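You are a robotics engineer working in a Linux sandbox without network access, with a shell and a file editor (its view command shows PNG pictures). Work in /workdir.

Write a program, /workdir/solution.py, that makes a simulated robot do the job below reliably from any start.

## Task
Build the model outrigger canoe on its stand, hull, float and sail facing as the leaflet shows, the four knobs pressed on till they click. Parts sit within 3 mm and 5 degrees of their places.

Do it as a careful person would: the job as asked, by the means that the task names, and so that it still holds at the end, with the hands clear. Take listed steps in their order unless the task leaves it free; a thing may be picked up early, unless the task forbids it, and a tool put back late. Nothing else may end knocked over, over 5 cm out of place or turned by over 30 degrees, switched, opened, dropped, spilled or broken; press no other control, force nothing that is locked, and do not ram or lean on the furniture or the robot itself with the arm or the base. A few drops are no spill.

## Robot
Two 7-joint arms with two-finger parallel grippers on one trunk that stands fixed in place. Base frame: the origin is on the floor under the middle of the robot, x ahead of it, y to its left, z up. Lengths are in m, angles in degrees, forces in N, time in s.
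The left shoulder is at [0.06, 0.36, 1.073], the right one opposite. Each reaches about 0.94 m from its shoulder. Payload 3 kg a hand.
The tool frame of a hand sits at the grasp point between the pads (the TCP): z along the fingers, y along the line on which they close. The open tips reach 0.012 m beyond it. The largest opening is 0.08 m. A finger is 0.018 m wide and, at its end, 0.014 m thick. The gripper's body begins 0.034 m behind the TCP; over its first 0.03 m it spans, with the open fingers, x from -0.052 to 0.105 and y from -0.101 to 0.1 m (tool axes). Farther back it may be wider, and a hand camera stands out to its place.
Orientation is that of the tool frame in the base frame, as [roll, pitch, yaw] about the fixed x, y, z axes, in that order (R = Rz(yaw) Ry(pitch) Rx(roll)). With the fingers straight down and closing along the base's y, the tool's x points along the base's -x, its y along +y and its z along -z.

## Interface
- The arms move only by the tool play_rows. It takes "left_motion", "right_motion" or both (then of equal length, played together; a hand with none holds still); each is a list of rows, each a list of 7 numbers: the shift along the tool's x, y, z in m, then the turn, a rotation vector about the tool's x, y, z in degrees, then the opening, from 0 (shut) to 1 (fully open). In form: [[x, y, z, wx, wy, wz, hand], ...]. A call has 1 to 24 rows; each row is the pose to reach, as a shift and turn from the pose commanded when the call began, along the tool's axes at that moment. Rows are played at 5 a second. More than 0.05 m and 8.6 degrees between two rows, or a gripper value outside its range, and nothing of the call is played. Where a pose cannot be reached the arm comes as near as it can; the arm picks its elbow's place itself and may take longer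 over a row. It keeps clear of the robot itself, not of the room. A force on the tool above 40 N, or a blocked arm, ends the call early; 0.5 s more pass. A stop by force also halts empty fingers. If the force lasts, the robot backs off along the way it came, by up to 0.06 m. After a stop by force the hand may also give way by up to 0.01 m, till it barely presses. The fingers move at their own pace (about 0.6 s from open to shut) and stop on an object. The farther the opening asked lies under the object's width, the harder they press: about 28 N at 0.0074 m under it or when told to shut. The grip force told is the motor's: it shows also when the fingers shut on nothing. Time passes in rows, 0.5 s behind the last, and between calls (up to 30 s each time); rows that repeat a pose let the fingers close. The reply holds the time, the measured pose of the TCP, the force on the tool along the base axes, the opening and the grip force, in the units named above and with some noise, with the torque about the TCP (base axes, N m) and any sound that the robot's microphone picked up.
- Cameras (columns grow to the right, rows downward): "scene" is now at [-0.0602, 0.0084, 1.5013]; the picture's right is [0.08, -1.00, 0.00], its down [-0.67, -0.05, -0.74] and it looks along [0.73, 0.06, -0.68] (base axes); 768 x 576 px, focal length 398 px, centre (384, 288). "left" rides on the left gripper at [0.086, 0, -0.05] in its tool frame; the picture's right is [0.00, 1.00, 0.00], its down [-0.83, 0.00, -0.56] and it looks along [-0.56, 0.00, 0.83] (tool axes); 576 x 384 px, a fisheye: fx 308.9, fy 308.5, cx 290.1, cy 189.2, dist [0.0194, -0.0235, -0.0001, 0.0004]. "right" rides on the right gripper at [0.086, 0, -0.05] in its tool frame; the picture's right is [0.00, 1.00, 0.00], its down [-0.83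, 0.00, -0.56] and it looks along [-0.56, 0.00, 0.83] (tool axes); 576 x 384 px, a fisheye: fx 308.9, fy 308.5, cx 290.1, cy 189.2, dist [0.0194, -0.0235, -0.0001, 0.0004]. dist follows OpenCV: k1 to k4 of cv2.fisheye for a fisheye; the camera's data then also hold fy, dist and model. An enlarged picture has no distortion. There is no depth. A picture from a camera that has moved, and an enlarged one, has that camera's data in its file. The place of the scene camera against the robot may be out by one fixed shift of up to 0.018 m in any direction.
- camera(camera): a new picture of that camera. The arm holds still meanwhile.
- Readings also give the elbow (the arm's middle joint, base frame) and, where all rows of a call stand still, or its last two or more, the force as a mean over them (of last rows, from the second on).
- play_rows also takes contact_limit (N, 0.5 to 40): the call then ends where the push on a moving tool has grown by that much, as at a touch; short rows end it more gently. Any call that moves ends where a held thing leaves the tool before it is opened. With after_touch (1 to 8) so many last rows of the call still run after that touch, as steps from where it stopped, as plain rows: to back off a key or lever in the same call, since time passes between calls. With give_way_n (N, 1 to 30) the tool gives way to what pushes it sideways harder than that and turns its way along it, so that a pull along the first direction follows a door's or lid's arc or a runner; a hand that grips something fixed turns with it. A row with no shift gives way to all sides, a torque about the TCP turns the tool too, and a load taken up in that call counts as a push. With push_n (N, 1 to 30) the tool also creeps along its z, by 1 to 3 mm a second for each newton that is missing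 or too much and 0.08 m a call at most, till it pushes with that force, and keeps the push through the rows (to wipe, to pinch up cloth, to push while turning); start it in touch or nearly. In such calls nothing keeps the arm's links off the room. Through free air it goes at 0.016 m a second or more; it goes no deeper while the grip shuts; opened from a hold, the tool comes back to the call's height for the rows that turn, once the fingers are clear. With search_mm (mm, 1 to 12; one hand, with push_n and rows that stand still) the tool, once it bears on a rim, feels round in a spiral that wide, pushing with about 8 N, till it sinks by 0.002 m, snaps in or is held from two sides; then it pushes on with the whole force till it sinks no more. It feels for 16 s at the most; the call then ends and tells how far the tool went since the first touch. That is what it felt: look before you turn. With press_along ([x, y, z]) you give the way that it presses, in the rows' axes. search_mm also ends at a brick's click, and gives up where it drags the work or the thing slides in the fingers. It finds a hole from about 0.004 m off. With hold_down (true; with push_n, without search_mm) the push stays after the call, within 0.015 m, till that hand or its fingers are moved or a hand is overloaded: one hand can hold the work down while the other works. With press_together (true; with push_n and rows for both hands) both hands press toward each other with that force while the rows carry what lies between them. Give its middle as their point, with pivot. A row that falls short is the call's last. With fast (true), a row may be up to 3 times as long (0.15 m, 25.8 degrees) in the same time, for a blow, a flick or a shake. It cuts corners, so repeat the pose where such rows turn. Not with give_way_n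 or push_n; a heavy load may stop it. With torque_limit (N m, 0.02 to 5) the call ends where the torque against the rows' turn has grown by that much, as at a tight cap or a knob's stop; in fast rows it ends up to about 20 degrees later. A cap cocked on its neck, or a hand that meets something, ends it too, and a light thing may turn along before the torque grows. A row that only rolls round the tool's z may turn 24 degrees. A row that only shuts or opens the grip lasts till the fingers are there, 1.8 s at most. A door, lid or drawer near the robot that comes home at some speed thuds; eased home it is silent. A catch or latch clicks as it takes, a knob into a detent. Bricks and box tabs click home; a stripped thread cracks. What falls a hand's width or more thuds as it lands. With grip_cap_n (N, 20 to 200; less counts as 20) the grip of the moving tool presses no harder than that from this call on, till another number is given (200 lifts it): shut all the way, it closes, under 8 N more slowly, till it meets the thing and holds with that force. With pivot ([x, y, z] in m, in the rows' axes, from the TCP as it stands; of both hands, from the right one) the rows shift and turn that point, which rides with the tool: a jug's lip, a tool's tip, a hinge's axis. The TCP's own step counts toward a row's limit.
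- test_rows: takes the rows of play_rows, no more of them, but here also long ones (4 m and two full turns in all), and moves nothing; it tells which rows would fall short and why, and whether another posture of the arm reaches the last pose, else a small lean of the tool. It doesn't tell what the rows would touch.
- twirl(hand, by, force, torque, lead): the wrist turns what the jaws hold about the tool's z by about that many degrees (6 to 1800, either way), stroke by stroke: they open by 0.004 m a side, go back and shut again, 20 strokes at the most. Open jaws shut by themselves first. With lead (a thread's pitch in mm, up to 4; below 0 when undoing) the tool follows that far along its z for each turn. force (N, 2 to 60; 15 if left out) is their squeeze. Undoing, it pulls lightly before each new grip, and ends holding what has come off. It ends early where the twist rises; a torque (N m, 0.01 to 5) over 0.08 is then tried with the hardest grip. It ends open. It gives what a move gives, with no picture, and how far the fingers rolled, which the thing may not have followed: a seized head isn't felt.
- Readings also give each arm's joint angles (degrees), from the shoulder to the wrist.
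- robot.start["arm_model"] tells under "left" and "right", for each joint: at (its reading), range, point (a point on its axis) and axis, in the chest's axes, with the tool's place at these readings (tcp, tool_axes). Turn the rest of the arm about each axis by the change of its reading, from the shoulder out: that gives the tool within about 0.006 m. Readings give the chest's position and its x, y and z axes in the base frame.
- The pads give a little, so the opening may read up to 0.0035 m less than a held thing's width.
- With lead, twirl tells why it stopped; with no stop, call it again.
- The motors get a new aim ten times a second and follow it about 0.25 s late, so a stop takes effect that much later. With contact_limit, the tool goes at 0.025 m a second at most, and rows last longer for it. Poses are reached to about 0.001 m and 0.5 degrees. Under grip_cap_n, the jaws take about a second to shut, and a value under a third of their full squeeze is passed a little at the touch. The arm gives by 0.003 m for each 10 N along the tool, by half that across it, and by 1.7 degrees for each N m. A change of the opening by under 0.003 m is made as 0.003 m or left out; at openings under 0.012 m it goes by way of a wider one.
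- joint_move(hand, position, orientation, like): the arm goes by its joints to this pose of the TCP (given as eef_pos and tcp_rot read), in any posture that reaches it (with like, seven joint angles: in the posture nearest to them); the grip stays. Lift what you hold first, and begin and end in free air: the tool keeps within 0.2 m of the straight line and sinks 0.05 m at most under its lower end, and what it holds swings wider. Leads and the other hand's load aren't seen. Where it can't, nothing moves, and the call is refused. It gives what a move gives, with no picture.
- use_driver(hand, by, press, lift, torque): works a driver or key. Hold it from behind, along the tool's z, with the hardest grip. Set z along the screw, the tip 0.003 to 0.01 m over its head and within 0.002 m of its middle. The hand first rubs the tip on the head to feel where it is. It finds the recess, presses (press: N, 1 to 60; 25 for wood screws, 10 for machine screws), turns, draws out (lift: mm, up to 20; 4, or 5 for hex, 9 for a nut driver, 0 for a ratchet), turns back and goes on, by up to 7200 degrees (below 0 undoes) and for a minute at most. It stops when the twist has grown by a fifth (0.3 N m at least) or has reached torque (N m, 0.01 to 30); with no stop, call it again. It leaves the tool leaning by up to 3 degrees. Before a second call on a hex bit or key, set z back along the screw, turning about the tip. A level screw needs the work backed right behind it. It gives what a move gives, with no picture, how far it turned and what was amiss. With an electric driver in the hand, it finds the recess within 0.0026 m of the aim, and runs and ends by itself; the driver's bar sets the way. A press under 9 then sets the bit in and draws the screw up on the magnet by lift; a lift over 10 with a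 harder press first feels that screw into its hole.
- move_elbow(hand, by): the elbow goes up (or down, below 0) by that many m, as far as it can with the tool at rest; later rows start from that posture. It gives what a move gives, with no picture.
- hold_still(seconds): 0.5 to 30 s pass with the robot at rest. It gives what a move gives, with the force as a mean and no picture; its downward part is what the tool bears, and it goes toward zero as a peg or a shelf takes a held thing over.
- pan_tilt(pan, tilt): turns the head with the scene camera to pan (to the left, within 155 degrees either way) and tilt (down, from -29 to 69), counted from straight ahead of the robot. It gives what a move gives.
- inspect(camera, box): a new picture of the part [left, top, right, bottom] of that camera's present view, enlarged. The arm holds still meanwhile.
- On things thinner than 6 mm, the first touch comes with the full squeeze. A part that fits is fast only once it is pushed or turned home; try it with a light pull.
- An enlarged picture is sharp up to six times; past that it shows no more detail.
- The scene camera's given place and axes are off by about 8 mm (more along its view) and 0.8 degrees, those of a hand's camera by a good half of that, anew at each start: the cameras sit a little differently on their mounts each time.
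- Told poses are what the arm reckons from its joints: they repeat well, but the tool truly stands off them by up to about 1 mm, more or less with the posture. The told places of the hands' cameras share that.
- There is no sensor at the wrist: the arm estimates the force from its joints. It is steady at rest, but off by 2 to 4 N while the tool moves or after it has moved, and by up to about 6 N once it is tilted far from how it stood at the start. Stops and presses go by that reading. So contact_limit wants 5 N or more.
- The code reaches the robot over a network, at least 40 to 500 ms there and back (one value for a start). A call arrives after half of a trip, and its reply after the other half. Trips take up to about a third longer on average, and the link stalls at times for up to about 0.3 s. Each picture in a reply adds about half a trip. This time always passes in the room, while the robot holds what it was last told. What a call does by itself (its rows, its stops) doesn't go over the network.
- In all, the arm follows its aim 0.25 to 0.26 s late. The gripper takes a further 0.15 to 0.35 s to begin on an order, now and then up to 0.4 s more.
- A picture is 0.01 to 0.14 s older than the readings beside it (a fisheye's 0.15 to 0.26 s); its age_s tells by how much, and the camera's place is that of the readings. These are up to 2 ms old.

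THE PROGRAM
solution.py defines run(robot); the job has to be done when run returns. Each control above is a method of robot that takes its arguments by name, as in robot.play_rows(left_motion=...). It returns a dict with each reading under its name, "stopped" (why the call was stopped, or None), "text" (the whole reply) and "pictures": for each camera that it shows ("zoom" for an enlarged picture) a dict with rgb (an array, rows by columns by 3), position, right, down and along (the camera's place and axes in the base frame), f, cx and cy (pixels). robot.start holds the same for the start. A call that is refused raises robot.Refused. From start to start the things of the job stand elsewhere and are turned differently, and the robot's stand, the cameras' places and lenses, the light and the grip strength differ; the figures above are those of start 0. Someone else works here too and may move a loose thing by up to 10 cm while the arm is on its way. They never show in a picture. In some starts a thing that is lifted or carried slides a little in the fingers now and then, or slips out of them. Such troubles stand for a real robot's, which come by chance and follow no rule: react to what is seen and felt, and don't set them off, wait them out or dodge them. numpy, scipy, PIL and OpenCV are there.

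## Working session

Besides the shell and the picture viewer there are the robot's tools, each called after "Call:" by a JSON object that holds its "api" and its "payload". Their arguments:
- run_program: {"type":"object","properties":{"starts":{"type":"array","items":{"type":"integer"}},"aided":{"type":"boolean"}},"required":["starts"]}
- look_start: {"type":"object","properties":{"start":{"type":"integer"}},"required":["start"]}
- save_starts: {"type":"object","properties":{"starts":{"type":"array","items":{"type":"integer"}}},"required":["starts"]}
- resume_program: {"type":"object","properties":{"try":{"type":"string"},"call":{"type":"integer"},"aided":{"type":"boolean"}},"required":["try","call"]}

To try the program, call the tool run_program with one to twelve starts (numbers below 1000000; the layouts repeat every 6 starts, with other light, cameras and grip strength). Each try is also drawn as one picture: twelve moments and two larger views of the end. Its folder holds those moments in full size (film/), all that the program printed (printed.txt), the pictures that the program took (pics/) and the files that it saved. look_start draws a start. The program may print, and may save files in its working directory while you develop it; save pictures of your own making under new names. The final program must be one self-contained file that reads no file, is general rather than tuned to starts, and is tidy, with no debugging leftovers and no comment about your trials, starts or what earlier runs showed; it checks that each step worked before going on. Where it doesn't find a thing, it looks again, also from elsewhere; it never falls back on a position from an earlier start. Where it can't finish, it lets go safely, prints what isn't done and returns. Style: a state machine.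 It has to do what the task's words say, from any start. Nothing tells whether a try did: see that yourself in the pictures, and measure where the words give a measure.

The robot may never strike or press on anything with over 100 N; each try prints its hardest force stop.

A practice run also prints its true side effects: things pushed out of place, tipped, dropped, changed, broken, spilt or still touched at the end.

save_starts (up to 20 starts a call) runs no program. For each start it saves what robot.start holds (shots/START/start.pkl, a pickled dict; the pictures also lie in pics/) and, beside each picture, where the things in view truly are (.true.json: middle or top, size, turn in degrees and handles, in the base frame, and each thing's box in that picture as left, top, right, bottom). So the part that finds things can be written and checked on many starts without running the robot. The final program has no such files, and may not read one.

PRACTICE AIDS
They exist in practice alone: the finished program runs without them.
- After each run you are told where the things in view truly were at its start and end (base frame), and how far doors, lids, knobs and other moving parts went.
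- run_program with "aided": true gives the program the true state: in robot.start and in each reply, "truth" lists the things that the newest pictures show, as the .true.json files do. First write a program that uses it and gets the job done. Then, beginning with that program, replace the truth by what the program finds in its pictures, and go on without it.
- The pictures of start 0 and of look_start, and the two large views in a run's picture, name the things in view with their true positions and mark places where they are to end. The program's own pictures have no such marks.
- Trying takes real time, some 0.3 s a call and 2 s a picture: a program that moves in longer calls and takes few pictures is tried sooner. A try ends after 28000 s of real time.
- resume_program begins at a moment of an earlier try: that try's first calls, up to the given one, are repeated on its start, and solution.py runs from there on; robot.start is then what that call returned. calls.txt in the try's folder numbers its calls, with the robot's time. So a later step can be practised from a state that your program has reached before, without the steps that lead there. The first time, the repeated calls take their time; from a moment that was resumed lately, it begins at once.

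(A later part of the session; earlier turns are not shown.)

```bash
cd /workdir && ls && ls runs | tail -20 && cat runs/044_start44/log.txt | sed -n 1,400p | cut -c1-220 | tail -150
```

```text
dev
pics
runs
shots
solution.py
src
start0
040_start2
040_start3
041_start2
041_start3
041_start4
041_start5
042_start2
043_start5
044_start36
044_start37
044_start38
044_start39
044_start40
044_start41
044_start42
044_start43
044_start44
044_start45
044_start46
044_start47
   fit hull q 0.28 p 0.29 c 0.23 n 274 d [-0.91 -0.46  0.18  0.02 -0.03  1.11] at [669.9  75.  757.2] -88.9 [-0. -0.]
SAY Trouble: the hull is not where it was
== recover bow cover (call 199, 68s cpu)
c200 332.0 play_rows l 5  [ 671.4 -113.3  907.8] yaw -90 F [-0.8  0.9 -1.2] w 7.2 g 29 j3 -0 j7 -52 ey 0.18 
== put_down bow cover (call 200, 68s cpu)
c201 338.7 play_rows l 12  [720.3 -34.7 897.4] yaw -3 F [-0.8  0.2  0.5] w 7.0 g 30 j3 -16 j7 21 ey 0.18 
c202 340.2 joint_move l   [720.3 -34.3 898.3] yaw -3 F [-0.4  0.2 -0.9] w 7.0 g 29 j3 0 j7 27 ey 0.21 
c203 343.4 play_rows l 13  [770.7  42.9 888.3] yaw 83 F [-0.5  0.  -1. ] w 7.0 g 29 j3 -14 j7 102 ey 0.21 
c204 345.4 play_rows l 6  [775.6  51.  808.8] yaw 91 F [-1.   1.8 -0.4] w 7.0 g 28 j3 -0 j7 89 ey 0.25 
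c206 view 40 left f=382
   fit cover q 0.92 p 0.88 c 0.91 n 221 d [ 0.59  0.44 -0.54  0.96 -0.33  0.43] at [776.6   1.7 760. ] 90.8 [-0.3 -0.9]
c207 348.4 play_rows l 3  [774.8  51.1 795.6] yaw 90 F [-1.1  2.5 -0.3] w 7.0 g 29 j3 0 j7 87 ey 0.26 
c208 349.8 play_rows l 4 {'contact_limit': 8} [775.5  51.2 788. ] yaw 90 F [-0.2  2.3  0.6] w 7.0 g 29 j3 0 j7 87 ey 0.25 
c209 351.0 play_rows l 2  [775.4  51.2 788. ] yaw 90 F [-0.4  2.4  0.6] w 15.1 g 0 j3 0 j7 87 ey 0.25 
c210 352.7 play_rows l 5  [775.2  51.3 828.5] yaw 90 F [-1.   1.8 -1.9] w 15.1 g 0 j3 0 j7 88 ey 0.26 
== look_again bow cover (call 210, 72s cpu)
c212 view 41 left f=502
   fit cover q 0.85 p 0.83 c 1.00 n 228 d [-0.08  0.82 -0.02  0.   -0.   -0.04] at [775.4   1.5 740. ] 90.0 [-0. -0.]
== review bow cover (call 212, 73s cpu)
c213 357.8 play_rows l 6  [725.1 103.7 943.6] yaw 70 F [-0.3  1.5 -0.4] w 0.0 g 22 j3 -3 j7 77 ey 0.28 
c214 359.9 play_rows l 7  [ 649.6  182.7 1017.4] yaw 40 F [-0.4  0.8  0.7] w 0.0 g 22 j3 -6 j7 55 ey 0.31 
c215 361.8 play_rows l 6  [ 575.7  264.2 1095. ] yaw 10 F [-0.6 -0.2  0.4] w 0.0 g 22 j3 -8 j7 26 ey 0.36 
c216 363.0 play_rows l 2  [ 549.6  289.7 1120.5] yaw 0 F [-1.   0.7 -0.7] w 0.0 g 22 j3 -10 j7 15 ey 0.38 
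c217 364.1 play_rows l 2  [ 549.8  289.4 1120.5] yaw 0 F [-0.9  0.7 -0.3] w 0.0 g 22 j3 -10 j7 15 ey 0.38 
c219 view 42 left f=286
c220 367.9 play_rows l 6  [ 474.4  485.6 1067.9] yaw -0 F [0.1 0.4 0. ] w 0.0 g 22 j3 -27 j7 -8 ey 0.41 
c221 369.5 joint_move l   [ 474.8  485.6 1067.5] yaw -0 F [-1.  -0.2  1. ] w 0.0 g 22 j3 -1 j7 -18 ey 0.35 
c222 370.6 play_rows l 2  [ 449.9  549.9 1049.4] yaw -0 F [-0.4  0.5  0.6] w 0.0 g 22 j3 -6 j7 -25 ey 0.36 
c223 372.9 play_rows r 6  [ 514.5 -188.  1118.8] yaw 0 F [0.1 0.4 2.3] w 0.0 g 21 j3 6 j7 24 ey -0.36 
c224 373.7 play_rows r 1  [ 529.5 -160.2 1130.7] yaw 0 F [-0.2 -0.2  0.5] w 0.0 g 21 j3 8 j7 28 ey -0.35 
c225 374.8 play_rows r 2  [ 529.5 -160.3 1130.2] yaw 0 F [-0.3  0.1  0.3] w 0.0 g 21 j3 8 j7 28 ey -0.35 
c227 view 43 right f=286
c228 384.5 play_rows r 6  [ 574.6  -90.3 1065.8] yaw -33 F [-0.1 -1.1  2.9] w 79.9 g 0 j3 14 j7 67 ey -0.31 
c229 386.5 play_rows r 6  [ 621.8  -20.7 1000.6] yaw -66 F [ 1.8 -0.7  2. ] w 79.9 g 0 j3 13 j7 97 ey -0.28 
c230 387.8 play_rows r 3  [643.6  14.  968.8] yaw -83 F [1.  0.1 1.1] w 79.9 g 0 j3 12 j7 111 ey -0.26 
c232 view 44 right f=286
c233 392.1 play_rows r 6  [638.2  41.4 971.9] yaw -49 F [-0.2  0.   0.8] w 79.9 g 0 j3 14 j7 87 ey -0.25 
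c234 394.1 play_rows r 7  [633.7  67.4 978. ] yaw -14 F [ 1.  -0.6  1.8] w 79.9 g 0 j3 17 j7 62 ey -0.24 
c235 395.5 joint_move r   [634.2  66.9 978. ] yaw -14 F [ 1.7 -0.2  1.2] w 79.9 g 0 j3 0 j7 56 ey -0.22 
c236 396.5 play_rows r 2  [631.9  77.  978.4] yaw -3 F [ 0.5 -0.4  1.1] w 79.9 g 0 j3 2 j7 47 ey -0.22 
c238 view 45 right f=285
c239 400.6 play_rows r 6  [633.6  74.7 978.5] yaw 41 F [-0.1  0.   2.1] w 79.9 g 0 j3 13 j7 1 ey -0.24 
c240 402.4 play_rows r 6  [634.3  72.7 979.6] yaw 77 F [2.4 1.5 0.9] w 79.9 g 0 j3 22 j7 -38 ey -0.26 
c241 403.9 joint_move r   [634.1  72.6 979.8] yaw 77 F [ 1.  -0.3  0.1] w 79.9 g 0 j3 1 j7 -46 ey -0.23 
c243 view 46 right f=284
c244 407.8 play_rows r 6  [637.1  74.4 979.2] yaw 121 F [0.3 0.7 0.8] w 79.9 g 0 j3 10 j7 -88 ey -0.23 
c245 409.4 play_rows r 5  [638.6  74.6 978.6] yaw 157 F [-0.7  0.3  3. ] w 79.9 g 0 j3 15 j7 -121 ey -0.23 
c246 410.8 joint_move r   [638.7  74.7 978.7] yaw 157 F [0.9 0.  1.3] w 79.9 g 0 j3 2 j7 -125 ey -0.21 
c248 view 47 right f=285
   RECOGNISE hull [44, 45, 46, 47] (array([631.9,  76.5, 781.6]), 'lean 77', True)
    stand [625.  75. 751.] -90 0 None 
    leaflet [1035.   13.  872.] -91 0 None 
    holder [ 803. -246.  756.] -100 0 None 
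    sail [ 862. -256.  859.] 171 1 None 
    float [575.  75. 789.] -89 0 float 
    cover [901. 454. 763.] 28 0 None 
    cover [775.   2. 763.] 90 0 None 
    seat [662. 367. 749.] 114 0 None 
    seat [651. 298. 749.] 73 0 None 
    boom [ 804. -115.  745.] -2 0 None 
    boom [ 831. -169.  745.] 6 0 None 
    knob [ 625. -275.  747.] -90 0 None 
    knob [ 675. -232.  747.] 73 0 None 
    knob [ 625. -210.  747.] 143 0 None 
    knob [ 710. -279.  747.] -101 0 None 
    hull [632.  77. 782.] 89 77 None ASTRAY
    table 0.74 0.5255188315463838 -0.5393066378423291 0.696531570224247
== choose bow cover (call 248, 88s cpu)
== pick_aside hull (call 248, 90s cpu)
c249 421.0 play_rows r 6  [581.8 -38.9 997. ] yaw 116 F [ 0.4 -0.2  1.5] w 79.9 g 0 j3 -4 j7 -93 ey -0.28 
c250 422.9 play_rows r 6  [ 524.8 -151.9 1015.9] yaw 75 F [ 1.2 -0.4  0.8] w 79.9 g 0 j3 -9 j7 -54 ey -0.34 
c251 424.7 play_rows r 6  [ 467.5 -265.8 1034.3] yaw 34 F [0.7 2.6 2.3] w 79.9 g 0 j3 -11 j7 -18 ey -0.39 
c252 426.4 play_rows r 5  [ 419.7 -359.9 1050.1] yaw -0 F [ 1.3 -2.2  1.7] w 79.9 g 0 j3 -11 j7 6 ey -0.40 
c253 429.0 play_rows l 6  [573.2 359.5 987.4] yaw 34 F [-1.6  1.9  0.7] w 20.0 g 0 j3 12 j7 34 ey 0.36 
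c254 430.8 play_rows l 6  [693.8 169.1 925.5] yaw 68 F [-0.7  2.4  0.5] w 20.0 g 0 j3 12 j7 89 ey 0.32 
c255 432.8 play_rows l 6  [775.7  40.6 820.1] yaw 90 F [ 0.2  1.4 -0.4] w 20.0 g 0 j3 6 j7 116 ey 0.24 
c257 view 48 left f=396
   fit cover q 0.80 p 0.79 c 0.20 n 260 d [ 0.14 -0.13 -0.03 -0.   -0.    0.06] at [775.6   1.4 739.9] 90.0 [-0. -0.]
c258 435.8 play_rows l 1  [776.   41.6 799.1] yaw 90 F [-1.7  0.6  0. ] w 20.0 g 0 j3 6 j7 116 ey 0.24 
c260 view 49 left f=343
   fit cover q 0.88 p 0.85 c 0.34 n 259 d [-0.12  0.42 -0.79  0.   -0.   -0.01] at [775.5   1.8 739.2] 90.0 [-0. -0.]
c261 438.5 play_rows l 2  [775.   41.7 784.5] yaw 90 F [-1.8  1.   0.8] w 20.0 g 0 j3 6 j7 116 ey 0.24 
c262 439.5 play_rows l 2  [775.8  42.2 773.9] yaw 90 F [-0.7  1.   1. ] w 20.0 g 0 j3 6 j7 116 ey 0.24 
c263 441.0 play_rows l 2  [775.7  42.1 773.7] yaw 90 F [0.2 0.5 0.1] w 7.9 g 29 j3 5 j7 116 ey 0.24 
c264 442.5 play_rows l 3  [775.7  41.8 793.4] yaw 90 F [-0.2  0.6 -0.6] w 7.9 g 29 j3 8 j7 117 ey 0.24 
c266 view 50 left f=281
   fit cover q 0.91 p 0.88 c 0.82 n 251 d [ 0.   -0.17  1.14 -0.71 -0.06  0.05] at [775.5   1.6 759. ] 89.7 [-0.1  0.3]
== put_down hull (call 266, 93s cpu)
c267 447.7 play_rows l 2  [775.4  65.4 794.5] yaw 90 F [-1.2  0.4 -0.4] w 7.9 g 29 j3 8 j7 116 ey 0.25 
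c269 view 51 left f=279
   fit cover q 0.91 p 0.87 c 0.99 n 251 d [-0.03 -0.03  0.01 -0.09  0.06  0.03] at [775.3  25.7 760.4] 90.2 [0.4 0.3]
c270 450.6 play_rows l 3  [775.7  65.5 781.8] yaw 90 F [-0.7  0.4  0.6] w 7.9 g 29 j3 8 j7 116 ey 0.25 
c271 452.1 play_rows l 4 {'contact_limit': 8} [776.   65.8 774.8] yaw 90 F [-1.1  0.2  0.9] w 7.9 g 29 j3 8 j7 116 ey 0.25 
c272 453.5 play_rows l 2  [776.   65.9 774.7] yaw 90 F [-0.9  0.2  1.1] w 16.0 g 0 j3 8 j7 116 ey 0.25 
c273 455.1 play_rows l 5  [775.7  65.3 813.9] yaw 90 F [-0.7  1.3 -0.7] w 16.0 g 0 j3 8 j7 116 ey 0.25 
== look_again hull (call 273, 95s cpu)
c275 view 52 left f=380
   fit cover q 0.78 p 0.77 c 0.76 n 261 d [ 0.36 -0.27 -0.04 -0.   -0.   -0.32] at [775.9  25.4 740. ] 89.7 [-0.  0.]
== choose hull (call 275, 96s cpu)
== pick_aside hull (call 275, 97s cpu)
c276 461.1 play_rows l 6  [703.3 197.8 878. ] yaw 80 F [0.7 0.2 0.2] w 59.9 g 0 j3 13 j7 96 ey 0.33 
c277 462.7 play_rows l 5  [650.9 300.2 810.5] yaw 73 F [-1.4  0.8  1.3] w 59.9 g 0 j3 14 j7 75 ey 0.38 
c279 view 53 left f=466
   fit seat q 0.82 p 0.82 c 1.00 n 185 d [-1.09 -1.18 -0.01 -0.    0.   -1.06] at [649.4 297.3 740. ] 72.1 [0. 0.]
c280 465.4 play_rows l 1  [649.7 297.6 790.2] yaw 72 F [-1.   1.1  0.8] w 59.9 g 0 j3 13 j7 75 ey 0.38 
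c282 view 54 left f=412
   fit seat q 0.85 p 0.88 c 1.00 n 182 d [ 0.16  0.15 -0.54 -0.    0.    0.14] at [649.6 297.4 739.4] 72.2 [0. 0.]
c283 467.9 play_rows l 2  [650.4 297.7 776.5] yaw 72 F [-1.4  1.8  1.3] w 59.9 g 0 j3 13 j7 75 ey 0.38 
c284 469.0 play_rows l 2  [649.  298.5 764. ] yaw 72 F [0.2 1.2 1.4] w 59.9 g 0 j3 13 j7 74 ey 0.38 
c285 471.2 play_rows l 2  [648.9 298.6 764.1] yaw 72 F [0.  1.6 1.4] w 47.2 g 29 j3 13 j7 74 ey 0.38 
c286 472.4 play_rows l 3  [649.8 298.8 784.2] yaw 72 F [-0.7  1.1 -0.6] w 47.2 g 29 j3 13 j7 74 ey 0.38 
c288 view 55 left f=343
   fit seat q 0.84 p 0.85 c 1.00 n 148 d [ 0.02  0.3  -0.12  0.94 -0.1  -0.14] at [649.7 298.1 759.4] 72.1 [-0.4 -0.9]
== put_down hull (call 288, 99s cpu)
c289 479.8 play_rows l 12  [650.3 435.3 824.1] yaw 7 F [-0.9 -0.5  0.9] w 47.2 g 29 j3 20 j7 10 ey 0.44 
c290 482.0 joint_move l   [649.8 435.6 823.8] yaw 8 F [-0.7  0.1  0.2] w 47.2 g 29 j3 -0 j7 0 ey 0.39 
c291 483.4 play_rows l 4  [651.9 451.1 784.6] yaw -0 F [0.2 1.  1. ] w 47.2 g 29 j3 0 j7 -7 ey 0.40 
c293 view 56 left f=344
   fit seat q 0.91 p 0.91 c 0.82 n 146 d [ 0.11 -0.   -0.13  0.08 -0.07  0.04] at [651.  451.1 760.1] -0.2 [-0.3  0. ]
c294 486.2 play_rows l 3  [651.5 450.1 773. ] yaw 0 F [-0.9  0.9  1.6] w 47.2 g 29 j3 0 j7 -7 ey 0.40 
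c295 487.9 play_rows l 5 {'contact_limit': 8} [651.6 450.  764.6] yaw 0 F [0.2 0.9 2.3] w 47.2 g 29 j3 0 j7 -7 ey 0.40 
c296 489.3 play_rows l 2  [651.6 450.  764.6] yaw 0 F [0.1 0.9 2.3] w 55.1 g 0 j3 0 j7 -7 ey 0.40 
c297 491.0 play_rows l 5  [651.2 450.  804.5] yaw 0 F [-0.3  0.7  1.1] w 55.1 g 0 j3 0 j7 -7 ey 0.40 
== look_again hull (call 297, 102s cpu)
c299 view 57 left f=451
   fit seat q 0.91 p 0.90 c 1.00 n 187 d [-0.79 -0.63 -0.01 -0.   -0.    0.37] at [649.7 450.1 740. ] 0.4 [-0.  0.]
== choose hull (call 299, 102s cpu)
== make_room hull (call 299, 109s cpu)
SAY Trouble: no grip serves the hull
== recover hull (call 299, 115s cpu)
c300 507.5 play_rows l 5  [651.  450.  844.7] yaw 0 F [-0.8  1.5 -0.6] w 55.1 g 0 j3 0 j7 -7 ey 0.40 
== review hull (call 300, 115s cpu)
c301 510.9 play_rows l 6  [ 601.7  370.6 1002. ] yaw 0 F [-1.6  0.9  0.6] w 0.0 g 20 j3 3 j7 -1 ey 0.36 
c302 512.5 play_rows l 4  [ 549.5  289.1 1120. ] yaw 0 F [-1.   0.5 -0.2] w 0.0 g 20 j3 8 j7 8 ey 0.35 
c303 514.3 play_rows l 2  [ 548.9  289.1 1119.7] yaw 0 F [-1.7  0.9 -0.2] w 0.0 g 20 j3 8 j7 8 ey 0.35 
c305 view 58 left f=286
c306 518.2 play_rows l 6  [ 475.7  485.7 1067.8] yaw -0 F [0.  0.3 0.5] w 0.0 g 20 j3 -8 j7 -15 ey 0.37 
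c307 520.1 play_rows l 2  [ 450.6  548.7 1050.1] yaw -0 F [-0.3  0.8  1.5] w 0.0 g 20 j3 -14 j7 -22 ey 0.37 
c308 522.5 play_rows r 6  [ 514.5 -188.6 1118.5] yaw -0 F [-0.9  0.1  2.3] w 0.0 g 23 j3 5 j7 25 ey -0.36 
c309 523.3 play_rows r 1  [ 529.6 -159.8 1130.9] yaw 0 F [0.4 0.3 1.7] w 0.0 g 23 j3 7 j7 28 ey -0.36 
c310 524.4 play_rows r 2  [ 529.6 -159.8 1130.9] yaw 0 F [0.4 0.8 1.8] w 0.0 g 24 j3 7 j7 28 ey -0.36 
c312 view 59 right f=286
    stand [625.  75. 751.] -90 0 None 
    leaflet [1035.   13.  872.] -91 0 None 
    holder [ 803. -246.  756.] -100 0 None 
    sail [ 862. -256.  859.] 171 1 None 
    float [575.  75. 789.] -89 0 float 
    cover [901. 454. 763.] 28 0 None 
    cover [776.  26. 763.] 90 0 None 
    seat [662. 367. 749.] 114 0 None 
```

```bash
cd /workdir && wc -l src/* && cat src/50_arms* src/60_room*
```

```text
    97 src/10_geometry.py
   147 src/20_shapes.py
   158 src/30_parts.py
   279 src/40_fit.py
   252 src/50_arms.py
   481 src/60_room.py
   225 src/70_sight.py
   677 src/80_job.py
  2316 total
# ---------------------------------------------------------------- the arms

FINGERS_DOWN = np.diag([-1.0, 1.0, -1.0])
FULL_OPENING = 0.08
BALL = 0.068
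LANES = dict(left=(-0.2, np.inf), right=(-np.inf, 0.34))


class Trouble(Exception):
    """Something didn't go as planned; the state machine decides what follows."""


class Bumped(Trouble):
    pass


class Refusal(Trouble):
    pass


class Dropped(Trouble):
    pass


class Lost(Trouble):
    pass


def tool_pose(position, yaw=0.0, tilt=0.0):
    """Fingers down. At yaw 0 the camera is on the robot's side and looks ahead; a tilt lifts the camera."""
    return frame(position, turn('z', yaw) @ FINGERS_DOWN @ turn('y', tilt))


def heading(poses):
    """The turn of a tool about the vertical, in radians."""
    upright = poses[..., :3, :3] @ FINGERS_DOWN
    return np.arctan2(upright[..., 1, 0] - upright[..., 0, 1], upright[..., 0, 0] + upright[..., 1, 1])


class Arm:
    """Kinematics of one arm, for many postures at once."""

    def __init__(self, start, side):
        model, chest = start['arm_model'][side], frame(start['chest position'], np.array(start['chest axes']).T)
        self.home, self.limits = np.radians(model['at']), np.radians(model['range'])
        self.limits[3, 0], self.lane = max(self.limits[3, 0], 28 * DEG), LANES[side]
        self.points, self.axes = carry(chest, model['point']), unit(np.array(model['axis']) @ chest[:3, :3].T)
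        self.tool = chest @ frame(model['tcp'], Rotation.from_matrix(np.array(model['tool_axes']).T).as_matrix())

    def forward(self, joints):
        """Tool poses, and a point on each joint's axis with its direction."""
        poses, points, axes = np.tile(np.eye(4), (len(joints), 1, 1)), [], []
        for point, axis, angles in zip(self.points, self.axes, (joints - self.home).T):
            points.append(poses[:, :3, :3] @ point + poses[:, :3, 3])
            axes.append(poses[:, :3, :3] @ axis)
            poses[:, :3, :3] = poses[:, :3, :3] @ Rotation.from_rotvec(np.outer(angles, axis)).as_matrix()
            poses[:, :3, 3] = points[-1] - poses[:, :3, :3] @ point
        return poses @ self.tool, np.stack(points, 1), np.stack(axes, 1)

    def bearing(self, poses):
        reach = poses[..., :2, 3] - self.points[0, :2]
        return np.arctan2(reach[..., 1], reach[..., 0])

    def twist(self, poses):
        """The turn of the tool against the arm's plane, within the range of the last joint."""
        offset = heading(self.tool) - self.bearing(self.tool)
        middle = offset + np.sign(self.axes[6, 2]) * (self.limits[6].mean() - self.home[6])
        return middle + (heading(poses) - self.bearing(poses) - middle + np.pi) % (2 * np.pi) - np.pi

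    def solve(self, poses):
        """Joint angles with the elbow up, and whether they reach the poses, off their limits and off the other arm."""
        joints = np.tile([0, 0.3, 0, 1.7, 0, self.home[5], 0.0], (len(poses), 1))
        joints[:, 0] = self.bearing(poses) * np.sign(self.axes[0, 2])
        joints[:, 6] = self.home[6] + np.sign(self.axes[6, 2]) * (self.twist(poses) - self.twist(self.tool))
        for _ in range(25):
            reached, points, axes = self.forward(joints)
            error = np.c_[poses[:, :3, 3] - reached[:, :3, 3],
                          0.3 * rotvec(poses[:, :3, :3] @ reached[:, :3, :3].transpose(0, 2, 1))]
            slopes = np.concatenate([np.cross(axes, reached[:, None, :3, 3] - points), 0.3 * axes], 2)
            slopes[:, 2] = 0
            step = slopes @ np.linalg.solve(slopes.transpose(0, 2, 1) @ slopes + 1e-4 * np.eye(6), error[..., None])
            step = step[..., 0] / np.maximum(1, np.abs(step).max(1) / 0.4)
            joints = np.clip(joints + step, self.limits[:, 0] + 4 * DEG, self.limits[:, 1] - 4 * DEG)
        in_lane = (self.lane[0] < poses[:, 1, 3]) & (poses[:, 1, 3] < self.lane[1])
        return joints, in_lane & (np.linalg.norm(error, axis=1) < 0.3 * MM)

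    def balls(self, joints):
        """Centres of balls that stand for the elbow, the forearm and the wrist."""
        tools, points, axes = self.forward(joints)
        elbow, wrist = points[:, 3], points[:, 5]
        balls = [elbow + share * (wrist - elbow) for share in (0, 0.2, 0.4, 0.6, 0.8)]
        balls += [wrist + side * 0.06 * axes[:, 5] for side in (-1, 0, 1)]
        return np.stack(balls + [tools[:, :3, 3] - back * tools[:, :3, 2] for back in (0.16, 0.23)], 1)

    def line(self, start, end, stride=0.03):
        """Poses on the straight way to the end, turning the way round that the wrist allows."""
        yaws = [self.twist(pose) + self.bearing(pose) for pose in (start, end)]
        leans = [frame(pose[:3, 3], turn('z', -yaw / DEG) @ pose[:3, :3]) for pose, yaw in zip((start, end), yaws)]
        distance, angle = apart(*leans)
        count = int(max(distance / stride, (angle + abs(yaws[1] - yaws[0]) / DEG) / 7.5)) + 1
        poses = []
        for share in np.arange(1, count + 1) / count:
            lean = between(*leans, share)
            poses.append(frame(lean[:3, 3], turn('z', np.interp(share, (0, 1), yaws) / DEG) @ lean[:3, :3]))
        return poses


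class Hand:
    """One arm with its gripper and camera."""

    def __init__(self, robot, side, readings):
        self.robot, self.side, self.readings = robot, side, readings
        self.arm, self.mount, self.trust = Arm(robot.start, side), CAMERA_MOUNT, 0.4
        self.lens, self.balance = robot.start['pictures'][side], 0j
        self.opening, self.load = min(self.width, FULL_OPENING), None

    @property
    def pose(self):
        rotation = Rotation.from_euler('xyz', self.readings[self.side + '_tcp_rot'], degrees=True)
        return frame(self.readings[self.side + '_eef_pos'], rotation.as_matrix())

    @property
    def width(self):
        return self.readings[self.side + '_grip_width']

    @property
    def joints(self):
        return np.radians(self.readings[self.side + '_joint angles'])

    @property
    def force(self):
        return np.array(self.readings[self.side + '_ft_force'])

    def call(self, name, **arguments):
        try:
            reply = getattr(self.robot, name)(**arguments)
        except self.robot.Refused as refusal:
            raise Refusal(f'{name} was refused: {refusal}')
        self.readings.update(reply)
        if self.load:
            self.load.thing.pose = self.pose @ self.load.in_tool
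            if self.load.is_gone(self.width):
                raise Dropped(f'the {self.load.thing.kind} left the {self.side} hand')
        return reply

    def play(self, poses, **options):
        """One call of rows through the poses; it returns the reply."""
        back = inverse(self.pose)
        rows = [[*map(float, difference(back @ pose, np.eye(4)) * [1, 1, 1, 1 / DEG, 1 / DEG, 1 / DEG]),
                 float(self.opening / FULL_OPENING)] for pose in poses]
        return self.call('play_rows', **{self.side + '_motion': rows}, **options)

    def move(self, *waypoints, stride=0.03, roomy=False):
        """Go through the waypoints in free air; where the arm is stopped, it goes back a little."""
        poses = [self.pose]
        for waypoint in waypoints:
            if not np.allclose(waypoint, poses[-1]):
                poses += self.arm.line(poses[-1], waypoint, stride)
        while len(poses) > 1:
            swung = [pose[:3, 2] @ poses[0][:3, 2] < np.cos(20 * DEG) for pose in poses[:int(min(0.25 / stride, 20))]]
            last = min((swung + [True]).index(True), len(poses) - 1)
            lead_in = self.arm.line(self.pose, poses[1], stride + 2 * MM)[:-1][:2]
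            stopped = self.play(lead_in + poses[1:last + 1])['stopped']
            if stopped or apart(self.pose, poses[last])[0] > 0.012:
                reached = np.argmin([np.abs(pose - self.pose).sum() for pose in poses[:last + 1]])
                self.play(self.arm.line(self.pose, poses[max(reached - 3, 0)], stride)[:6])
                raise Bumped(f'the {self.side} arm was stopped: {stopped or "it fell short"}')
            if roomy and abs(self.joints[2]) > 15 * DEG:
                self.straighten()
            poses = poses[last:]

    def straighten(self):
        """Long moves let the elbow stray sideways, toward the wall; this puts it back on top."""
        joints, reached = self.arm.solve(self.pose[None])
        position, orientation = (list(self.readings[self.side + key]) for key in ('_eef_pos', '_tcp_rot'))
        if reached[0]:
            with suppress(Refusal):
                self.call('joint_move', hand=self.side, position=position, orientation=orientation,
                          like=np.degrees(joints[0]).tolist())

    def sink(self, drop):
        """Go straight down by small rows; it returns by how much the tool falls short."""
        target = raised(self.pose, -drop)
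        if self.play(self.arm.line(self.pose, target, 2 * MM))['stopped']:
            raise Bumped(f'the {self.side} hand met something hard')
        return self.pose[2, 3] - target[2, 3]

    def touch_down(self, drop):
        """Go straight down, but no farther than to a touch."""
        self.play(self.arm.line(self.pose, raised(self.pose, -drop), 2 * MM), contact_limit=8)

    def hop(self, shift):
        """Shift by a little hop, for the arm is most exact at the end of a move straight down."""
        target = shifted(self.pose, shift)
        self.play([raised(target, rise * MM) for rise in (4, 6, 6, 4, 2, 0)])

    def press(self, limit):
        """Press down by steps till a click is heard or the force has reached the limit, then ease off.

        The arm bows outward under load, so each step also steers the fingertips back over the spot.
        """
        spot, rest, pushed, clicked = self.pose[:2, 3], self.force[2], np.zeros(3), False
        while not clicked and self.force[2] - min(rest, 0) < limit and pushed[2] > -0.035:
            step = np.r_[0.8 * (spot - self.pose[:2, 3]), -2 * MM]
            reply = self.play([shifted(self.pose, step)])
            pushed += step
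            clicked = any(sound in reply['text'] for sound in ('snap', 'click'))
            if reply['stopped']:
                return clicked
        self.play([shifted(self.pose, -pushed * share) for share in (0.2, 0.4, 0.6, 0.8, 1)])
        return clicked

    def grip(self, opening):
        self.opening = float(np.clip(opening, 0, FULL_OPENING))
        self.play([self.pose] * 2)

    def look(self, points, margin=0.08, detail=3):
        """An enlarged picture of the hand's camera that takes in the points, with at most so many pixels a mm."""
        self.call('hold_still', seconds=0.5)
        local = carry(inverse(self.pose @ self.mount), points)
        slopes = np.clip(local[:, :2] / np.maximum(local[:, 2:], 0.01), (-1.0, -1.3), (1.0, 0.75))
        middle = np.clip((slopes.min(0) + slopes.max(0)) / 2, -0.6, 0.6)
        half = max(np.abs(slopes - middle).max() + margin, 0.16)
        ends = middle + [[-half, 0], [half, 0]]
        radius = np.linalg.norm(ends, axis=1, keepdims=True) + 1e-9
        (left, v0), (right, v1) = self.lens['f'] * ends * np.arctan(radius) / radius + (self.lens['cx'], self.lens['cy'])
        rows, columns = self.lens['rgb'].shape[:2]
        row = np.clip((v0 + v1) / 2, 10, rows - 10)
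        box = [max(left, 0), row - 10, min(right, columns), row + 10]
        picture = self.call('inspect', camera=self.side, box=[int(round(edge)) for edge in box])['pictures']['zoom']
        shrink = min(1, detail / MM * max(np.median(local[:, 2]), 0.08) / picture['f'])
        size = np.rint(np.array(picture['rgb'].shape[1::-1]) * shrink).astype(int)
        picture = dict({key: picture[key] * size[0] / picture['rgb'].shape[1] for key in ('f', 'cx', 'cy')},
                       rgb=cv2.resize(picture['rgb'], tuple(size), interpolation=cv2.INTER_AREA))
        return View(picture, self.pose @ self.mount, [(gripper_cover(self.width), self.pose)], self.balance)

    def calibrate(self):
        """Find how the camera sits on its mount, from the edges of the fingers at two openings."""
        sightings, spread = [], spread_of(4, 0.35, lever=-CAMERA_MOUNT[:3, 3])
        for opening in (FULL_OPENING, 0.02):
            self.grip(opening)
            shape = finger_edges(self.width)
            view = self.look(carry(self.pose, shape.lines[:, :3]), margin=0.15, detail=20)
            view.pose, view.covers = CAMERA_MOUNT, []
            sightings.append((view, shape))
        fits = [refine(sightings, locate(*sighting, np.eye(4), spread, []).pose, np.eye(4), spread, [])
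                for sighting in sightings]
        fit = max(fits, key=lambda fit: fit.quality)
        if fit.quality > self.trust:
            self.mount, self.trust = inverse(fit.pose) @ CAMERA_MOUNT, fit.quality


# -------------------------------------------- the leaflet, the room and plans

@dataclass(eq=False)
class Step:
    """A part's place on its base, and how far it slides into that place."""
    name: str
    kind: str
    base: str
    place: tuple
    depth: float

    @property
    def joint(self):
        """The point of the part that has to meet its place first."""
        return np.array([-26 * MM * (self.kind == 'cover'), 0, 0])

    def goal(self, bases, twist=0.0):
        x, y, z, yaw = self.place
        pose = bases[self.base] @ flat(x * MM, y * MM, z * MM, yaw)
        if self.kind == 'boom':
            near, far = (carry(bases[kind], np.array([x, 0, z]) * MM) for kind in ('float', 'hull'))
            along = unit(far - near)
            across = unit(np.cross(pose[:3, 2], along))
            pose = frame((near + far) / 2, np.c_[along, across, np.cross(along, across)])
        return pose @ flat(0, 0, 0, twist)


ENDS = (('bow', 1), ('stern', -1))
STEPS = [Step('hull', 'hull', 'stand', (0, HULL_Y, CRADLE, 0), 6 * MM),
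         Step('float', 'float', 'stand', (0, FLOAT_Y, CRADLE, 0), 6 * MM),
         *(Step(f'{end} cover', 'cover', 'hull', (side * (PEG_X + 26), 0, DECK, 90 - 90 * side), 11 * MM)
           for end, side in ENDS),
         *(Step(f'{end} seat', 'seat', 'hull', (side * SEAT_X, 0, DECK - 10.5, 0), 10.5 * MM) for end, side in ENDS),
         *(Step(f'{end} boom', 'boom', 'hull', (side * PIN_X, -48, DECK, 90), 18 * MM) for end, side in ENDS),
         *(Step(f'{end} knob of the {base}', 'knob', base, (side * PIN_X, 0, DECK + 10, 0), 8 * MM)
           for base in ('hull', 'float') for end, side in ENDS),
         Step('sail', 'sail', 'hull', (STEP_X, 0, DECK - 25, 0), 25 * MM)]
KIT = dict(stand=1, hull=1, leaflet=1, holder=1, sail=1, float=1, cover=2, seat=2, boom=2, knob=4)
TWISTS = dict(seat=(0, 180), boom=(0, 180), knob=range(0, 360, 30))

# Where the tool point goes in a part's frame (mm), the tool's yaw there, the width it grips and how poor that is.
< truncated lines 303-486 >
...   balls = self.arm.balls(joints)
        _, right, bottom = balls.min((0, 1)) - BALL
        if not reached.all() or bottom < self.room.height or right < self.room.right + 0.015:
            return False
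        tall = cKDTree(np.r_[self.points[self.points[:, 2] > bottom], [(9, 9, 9)]])
        return tall.query(balls, distance_upper_bound=0.1)[0].min() > BALL

    def approach(self, pose, height):
        """What it costs to come straight down on this pose; None where the arm can't."""
        poses = [raised(pose, rise) for rise in np.linspace(0, height, 4)]
        gaps = self.gaps(poses, self.boxes)
        if gaps.min() < 0 or not self.arm_fits(poses):
            return None
        return 2 * max(0, 1 - gaps[:, :6].min() / (8 * MM))

    def is_free(self, way, margin):
        poses = way[:1] + [pose for a, b in zip(way, way[1:]) for pose in self.arm.line(a, b, 0.02)]
        if self.gaps(poses, self.boxes).min() < margin:
            return False
        if self.load and margin > 0:
            shape = self.load.thing.shape
            if self.gaps(np.array(poses) @ self.load.in_tool, np.r_[shape.low, shape.high, 0][None]).min() < margin:
                return False
        return self.arm_fits(poses[1:])

    def exits(self, end):
        """Pairs of poses by which the hand gets into the open: straight up, then perhaps back or upright."""
        for rise in (0, 0.02, 0.04, 0.065, 0.095, 0.14, 0.2, 0.27):
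            top = raised(end, rise)
            if rise and not self.is_free([raised(end, 0.01), top], -2 * MM):
                return
            onward = [top] + [shifted(top, (-pull, 0, pull / 2)) for pull in (0.08, 0.2) if top[0, 3] - pull > 0.4]
            if top[2, 2] > -0.95:
                onward.append(tool_pose(top[:3, 3] + UP * 0.08, heading(top) / DEG))
            yield from ([top, pose] for pose in onward if self.is_free([top, pose], 0.008))

    def access(self, pose, height):
        """Like approach, but the hand also has to get from there to above the loose parts."""
        cost, exits = self.approach(pose, height), self.exits(raised(pose, height))
        return cost if cost is not None and any(way[1][2, 3] > self.room.height + 0.12 for way in exits) else None


class Room:
    """The table with the things on it, and the room that they leave for the arms."""

    def __init__(self):
        self.things = []
        self.height, self.front, self.right, self.left = 0.74, None, -np.inf, None

    def all(self, kind):
        return [thing for thing in self.things if thing.kind == kind]

    def the(self, kind):
        if not self.all(kind):
            raise Lost(f'the {kind} is not in sight')
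        return self.all(kind)[0]

    def missing(self):
        return [kind for kind, count in KIT.items() if len(self.all(kind)) < count]

    def forget(self, thing):
        """A thing that isn't where it was has to be found anew, unless others are built on it."""
        bases = ['stand'] + [other.step.base for other in self.things if other.step]
        if thing in self.things and thing.kind not in bases:
            self.things.remove(thing)

    def to_do(self):
        return [step for step in STEPS if all(thing.step is not step for thing in self.things)]

    def others(self, *things):
        return [thing for thing in self.things if thing not in things]

    def built(self):
        return [thing for thing in self.things if thing.step or thing.kind == 'stand']

    def loose(self):
        """The parts that are still to be fitted."""
        return [thing for thing in self.others(*self.built()) if thing.kind in GRIPS]

    def scene(self, *but):
        return [(thing.shape, thing.pose) for thing in self.others(*but)]

    def settle(self, thing):
        """A thing that seems to lie about on the table top lies right on it."""
        gap = thing.corners[:, 2].min() - self.height
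        if gap < 3.5 * MM:
            thing.pose = raised(thing.pose, -gap)
            if lean_of(thing.pose) < 3 and thing.kind != 'sail':
                thing.pose, thing.astray = level(thing.pose, self.height), False

    def shift(self, thing, pose):
        """Give a thing a new pose; what is built on it goes along."""
        change = pose @ inverse(thing.pose)
        for other in self.others(thing):
            if other.step and (other.step.base == thing.kind or thing.kind == 'stand'):
                other.pose = change @ other.pose
        thing.pose = pose

    def riders(self):
        """The stand and all that would slide along with it."""
        back = inverse(self.the('stand').pose)
        return self.built() + [thing for thing in self.loose()
                               if np.all(np.abs(carry(back, thing.middle)[:2]) < SHAPES['stand'].high[:2])]

    def slid(self, place, *but):
        """The riders as they would stand with the stand at this place."""
        change = place @ inverse(self.the('stand').pose)
        return [Thing(thing.kind, change @ thing.pose) for thing in self.riders() if thing not in but]

    def can_slide(self, place):
        """Whether the stand gets to this place without running into anything."""
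        stand, points = self.the('stand').pose, cKDTree(np.r_[cloud_of(self.others(*self.riders())), [(9, 9, 9)]])
        gaps = [points.query(cloud_of(self.slid(between(stand, place, share))), distance_upper_bound=0.02)[0].min()
                for share in np.linspace(0, 1, 2 + int(apart(stand, place)[0] / 0.012))]
        return min(gaps) > min(gaps[0] - MM, 7 * MM)

    def is_clear(self, thing, *but):
        """Whether the thing has room where it is."""
        return cKDTree(thing.cloud).query(cloud_of(self.others(*but)), distance_upper_bound=0.03)[0].min() > 0.012

    def overlaps(self, thing):
        """Whether a good share of the thing would be inside another one."""
        points = carry(thing.pose, thing.shape.paint[0][1])
        return any(shape.contains(carry(inverse(pose), points)).mean() > 0.25 for shape, pose in self.scene(thing))

    def plan(self, hands, thing, goals, depth=0.0, around=None, around_goal=None, keep=None):
        """The best way to take a thing to one of the goals (None: just to take it); keep is a plan to prefer."""
        around = self.others(thing) if around is None else around
        here, there = cloud_of(around + [thing]), cloud_of(around if around_goal is None else around_goal)
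        grips, options = grips_on(thing), []
        numbers, tools = np.array(list(grips)), np.array([grip[0] for grip in grips.values()])
        for hand in hands if grips else []:
            picks, can_pick = hand.arm.solve(thing.pose @ tools)
            usable = np.flatnonzero(can_pick)
            for number, goal in enumerate(goals if len(usable) else []):
                places, can_place = hand.arm.solve((thing.pose if goal is None else goal) @ tools[usable])
                strain = (np.abs(picks[usable, 6]) + np.abs(places[:, 6])) / 4 + (places[:, 3] < 45 * DEG)
                for index, extra in zip(numbers[usable[can_place]], strain[can_place]):
                    kept = keep is not None and keep.choice == (hand.side, index, number)
                    options.append((grips[index][2] + extra - 20 * kept, hand, index, number))
        best, taking = None, {}
        for cost, hand, index, number in sorted(options, key=lambda option: option[0]):
            if best and cost >= best.cost:
                break
            grip, width, _ = grips[index]
            if (hand, index) not in taking:
                clearance = Clearance(self, hand, width + spare_to_grip(thing.kind), here)
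                taking[hand, index] = clearance.access(thing.pose @ grip, 0.045)
            extras = [taking[hand, index]]
            if extras[0] is not None and goals[number] is not None:
                clearance = Clearance(self, hand, width + spare_to_release(thing.kind), there)
                extras.append(clearance.access(goals[number] @ grip, depth + 0.03))
            if None not in extras and (best is None or cost + sum(extras) < best.cost):
                best = Plan(hand, grip, width, number, cost + sum(extras), (hand.side, index, number))
        return best

    def free_places(self, thing, around, rest=np.eye(4)):
        """Poses for a thing on the bare table: roomy, within easy reach and near by; the best first."""
        points = cloud_of(around)
        low, tall = (cKDTree(np.r_[points[points[:, 2] > self.height + z, :2], [(9, 9)]]) for z in (-1, 0.045))
        grid = itertools.product(np.arange(self.front + 0.05, 0.8, 0.025),
                                 np.arange(self.right + 0.14, self.left - 0.1, 0.025), range(0, 360, 45))
        poses = np.array([flat(x, y, self.height, yaw) for x, y, yaw in grid]) @ rest
        marks = carry_each(poses, thing.shape.cloud[::max(1, len(thing.shape.cloud) // 60)])[..., :2]
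        gap, headroom = (tree.query(marks, distance_upper_bound=cap)[0].min(1).clip(0, cap)
                         for tree, cap in ((low, 0.045), (tall, 0.11)))
        scores = gap + 0.3 * headroom - 0.1 * np.linalg.norm(poses[:, :2, 3] - thing.pose[:2, 3], axis=1)
        scores -= 0.1 * np.abs(poses[:, 0, 3] - 0.66) + 0.005 * np.abs(poses[:, 0, 0] * poses[:, 1, 0])
        inside = np.all((marks > (self.front + 0.02, self.right + 0.06)) & (marks < (1, self.left - 0.04)), (1, 2))
        usable = np.flatnonzero((gap > 0.015) & inside)
        return poses[usable[np.argsort(-scores[usable])]]

    def places_for_load(self, hand, places):
        """Those of the places to which the hand can take its load, one by one."""
        thing, in_tool = hand.load.thing, hand.load.in_tool
        clearance = Clearance(self, hand, hand.width + spare_to_release(thing.kind), cloud_of(self.others(thing)))
        for place in places[hand.arm.solve(places @ inverse(in_tool))[1]][:250] if len(places) else []:
            if clearance.approach(raised(place, MM) @ inverse(in_tool), 0.04) is not None:
                yield place

    def lookouts(self, hand, point, radius):
        """Tool poses from which the hand's camera sees a point closely from several sides."""
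        clearance, poses = Clearance(self, hand, FULL_OPENING, cloud_of(self.things)), []
        for yaw in np.array([-120, -40, 40, 120]) + hand.arm.bearing(frame(point)) / DEG:
            options = (tool_pose(point, yaw, tilt) @ frame((-0.03, 0, -back - 0.6 * radius))
                       for back in (0.08, 0.13, 0.2) for tilt in (-10, 10, -30, 30))
            poses += itertools.islice((pose for pose in options if clearance.approach(pose, 0.02) == 0), 1)
        return poses

    def way_out(self, hand):
        """The least shift along the table that takes the load from under what hangs over it."""
        cloud, points = hand.load.thing.cloud, cloud_of(self.others(hand.load.thing))
        plan_view, solid = cKDTree(cloud[:, :2]), cKDTree(points)
        clearance = Clearance(self, hand, hand.width, points)
        for length, yaw in [(0, 0), *itertools.product((0.015, 0.03, 0.05, 0.08), range(0, 360, 30))]:
            shift = turn('z', yaw) @ (length, 0, length and 2 * MM)
            offsets, nearest = plan_view.query((points - shift)[:, :2], distance_upper_bound=4 * MM)
            if np.any(points[offsets < 1, 2] > cloud[nearest[offsets < 1], 2] + 8 * MM):
                continue
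            gaps = [solid.query(cloud + share * shift, distance_upper_bound=0.01)[0].min() for share in (0, 0.3, 0.6, 1)]
            if not length or (min(gaps) > min(gaps[0] - MM, 3 * MM)
                              and clearance.is_free([hand.pose, shifted(hand.pose, shift)], -2 * MM)):
                return shift
        return np.zeros(3)

    def cruising_height(self, hand, target):
        """The hand passes over loose parts even where they have been moved; a load stays as low as that allows."""
        if not hand.load:
            return self.height + 0.14
        thing, ahead = hand.load.thing, (target - hand.pose)[:2, 3]
        tops = [other.corners[:, 2].max() for other in self.loose()
                if other.kind != 'sail' and (other.middle - thing.middle)[:2] @ ahead > 0]
        return max(tops, default=self.height) + 0.012 + hand.pose[2, 3] - thing.corners[:, 2].min()

    def toll(self, way, load):
        """The length of a way; for a load, what runs over the canoe's narrow gaps or the table's edge counts more."""
        point = carry(load.in_tool, load.thing.shape.middle) if load else np.zeros(3)
        corners = np.array([carry(pose, point) for pose in way])
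        lengths = np.linalg.norm(np.diff(corners, axis=0), axis=1)
        if load is None or load.thing.kind == 'hull':
            return lengths.sum()
        points = np.linspace(corners[:-1], corners[1:], 30)
        along, across, _ = carry(inverse(self.the('stand').pose), points).T
        risk = np.select([(np.abs(along) < 0.13) & (across < 0.06), points.T[0] < self.front + 0.05,
                          (np.abs(along) < 0.15) & (across < 0.09)], [10, 10, 3])
        return lengths @ (1 + risk.mean(1))

    def detour(self, clearance, start, end):
        """Waypoints that lower the toll on the way across; or none."""
        grid = itertools.product(clearance.arm.line(start, end)[::-2], np.arange(self.front + 0.05, 0.82, 0.02),
                                 (start[2, 3], end[2, 3]))
        vias = np.array([frame((x, pose[1, 3], z), pose[:3, :3]) for pose, x, z in grid])
        ways = [way for via in vias[clearance.arm.solve(vias)[1]]
                for way in ([via], [shifted(start, (via - start)[:3, 3] * (1, 0, 1)), via])]
        direct, *tolls = (self.toll([start, *way, end], clearance.load) for way in [[]] + ways)
        ways = [ways[index] for index in np.argsort(tolls)[:50] if tolls[index] < direct - 0.1]
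        return next((way for way in ways if clearance.is_free([start, *way, end], 0.012)), [])

    def route(self, hand, target):
        """Waypoints to the target: up, across where there is room, and down; None if there is no such way."""
        load, height = hand.load, self.cruising_height(hand, target)
        clearance = Clearance(self, hand, max(hand.width, hand.opening), cloud_of(self.others(load and load.thing)), load)

        def cost(way):
            low, across = sum(max(0, height - pose[2, 3]) for pose in way[1:3]), self.toll(way[1:3], None)
            return self.toll([hand.pose] + way[:2], load) + across * (1 + 15 * low) + self.toll(way[2:], load)

        pairs = itertools.product(clearance.exits(hand.pose), clearance.exits(target))
        ways = sorted((out + back[::-1] + [target] for out, back in pairs), key=cost)
        way = next((way for margin in (0.015, 0.008) for way in ways if clearance.is_free(way[1:3], margin)), None)
        for option in [ways[0], way] if way and load else []:
            vias = self.detour(clearance, *option[1:3])
            if vias:
                return option[:2] + vias + option[2:]
        return way
```

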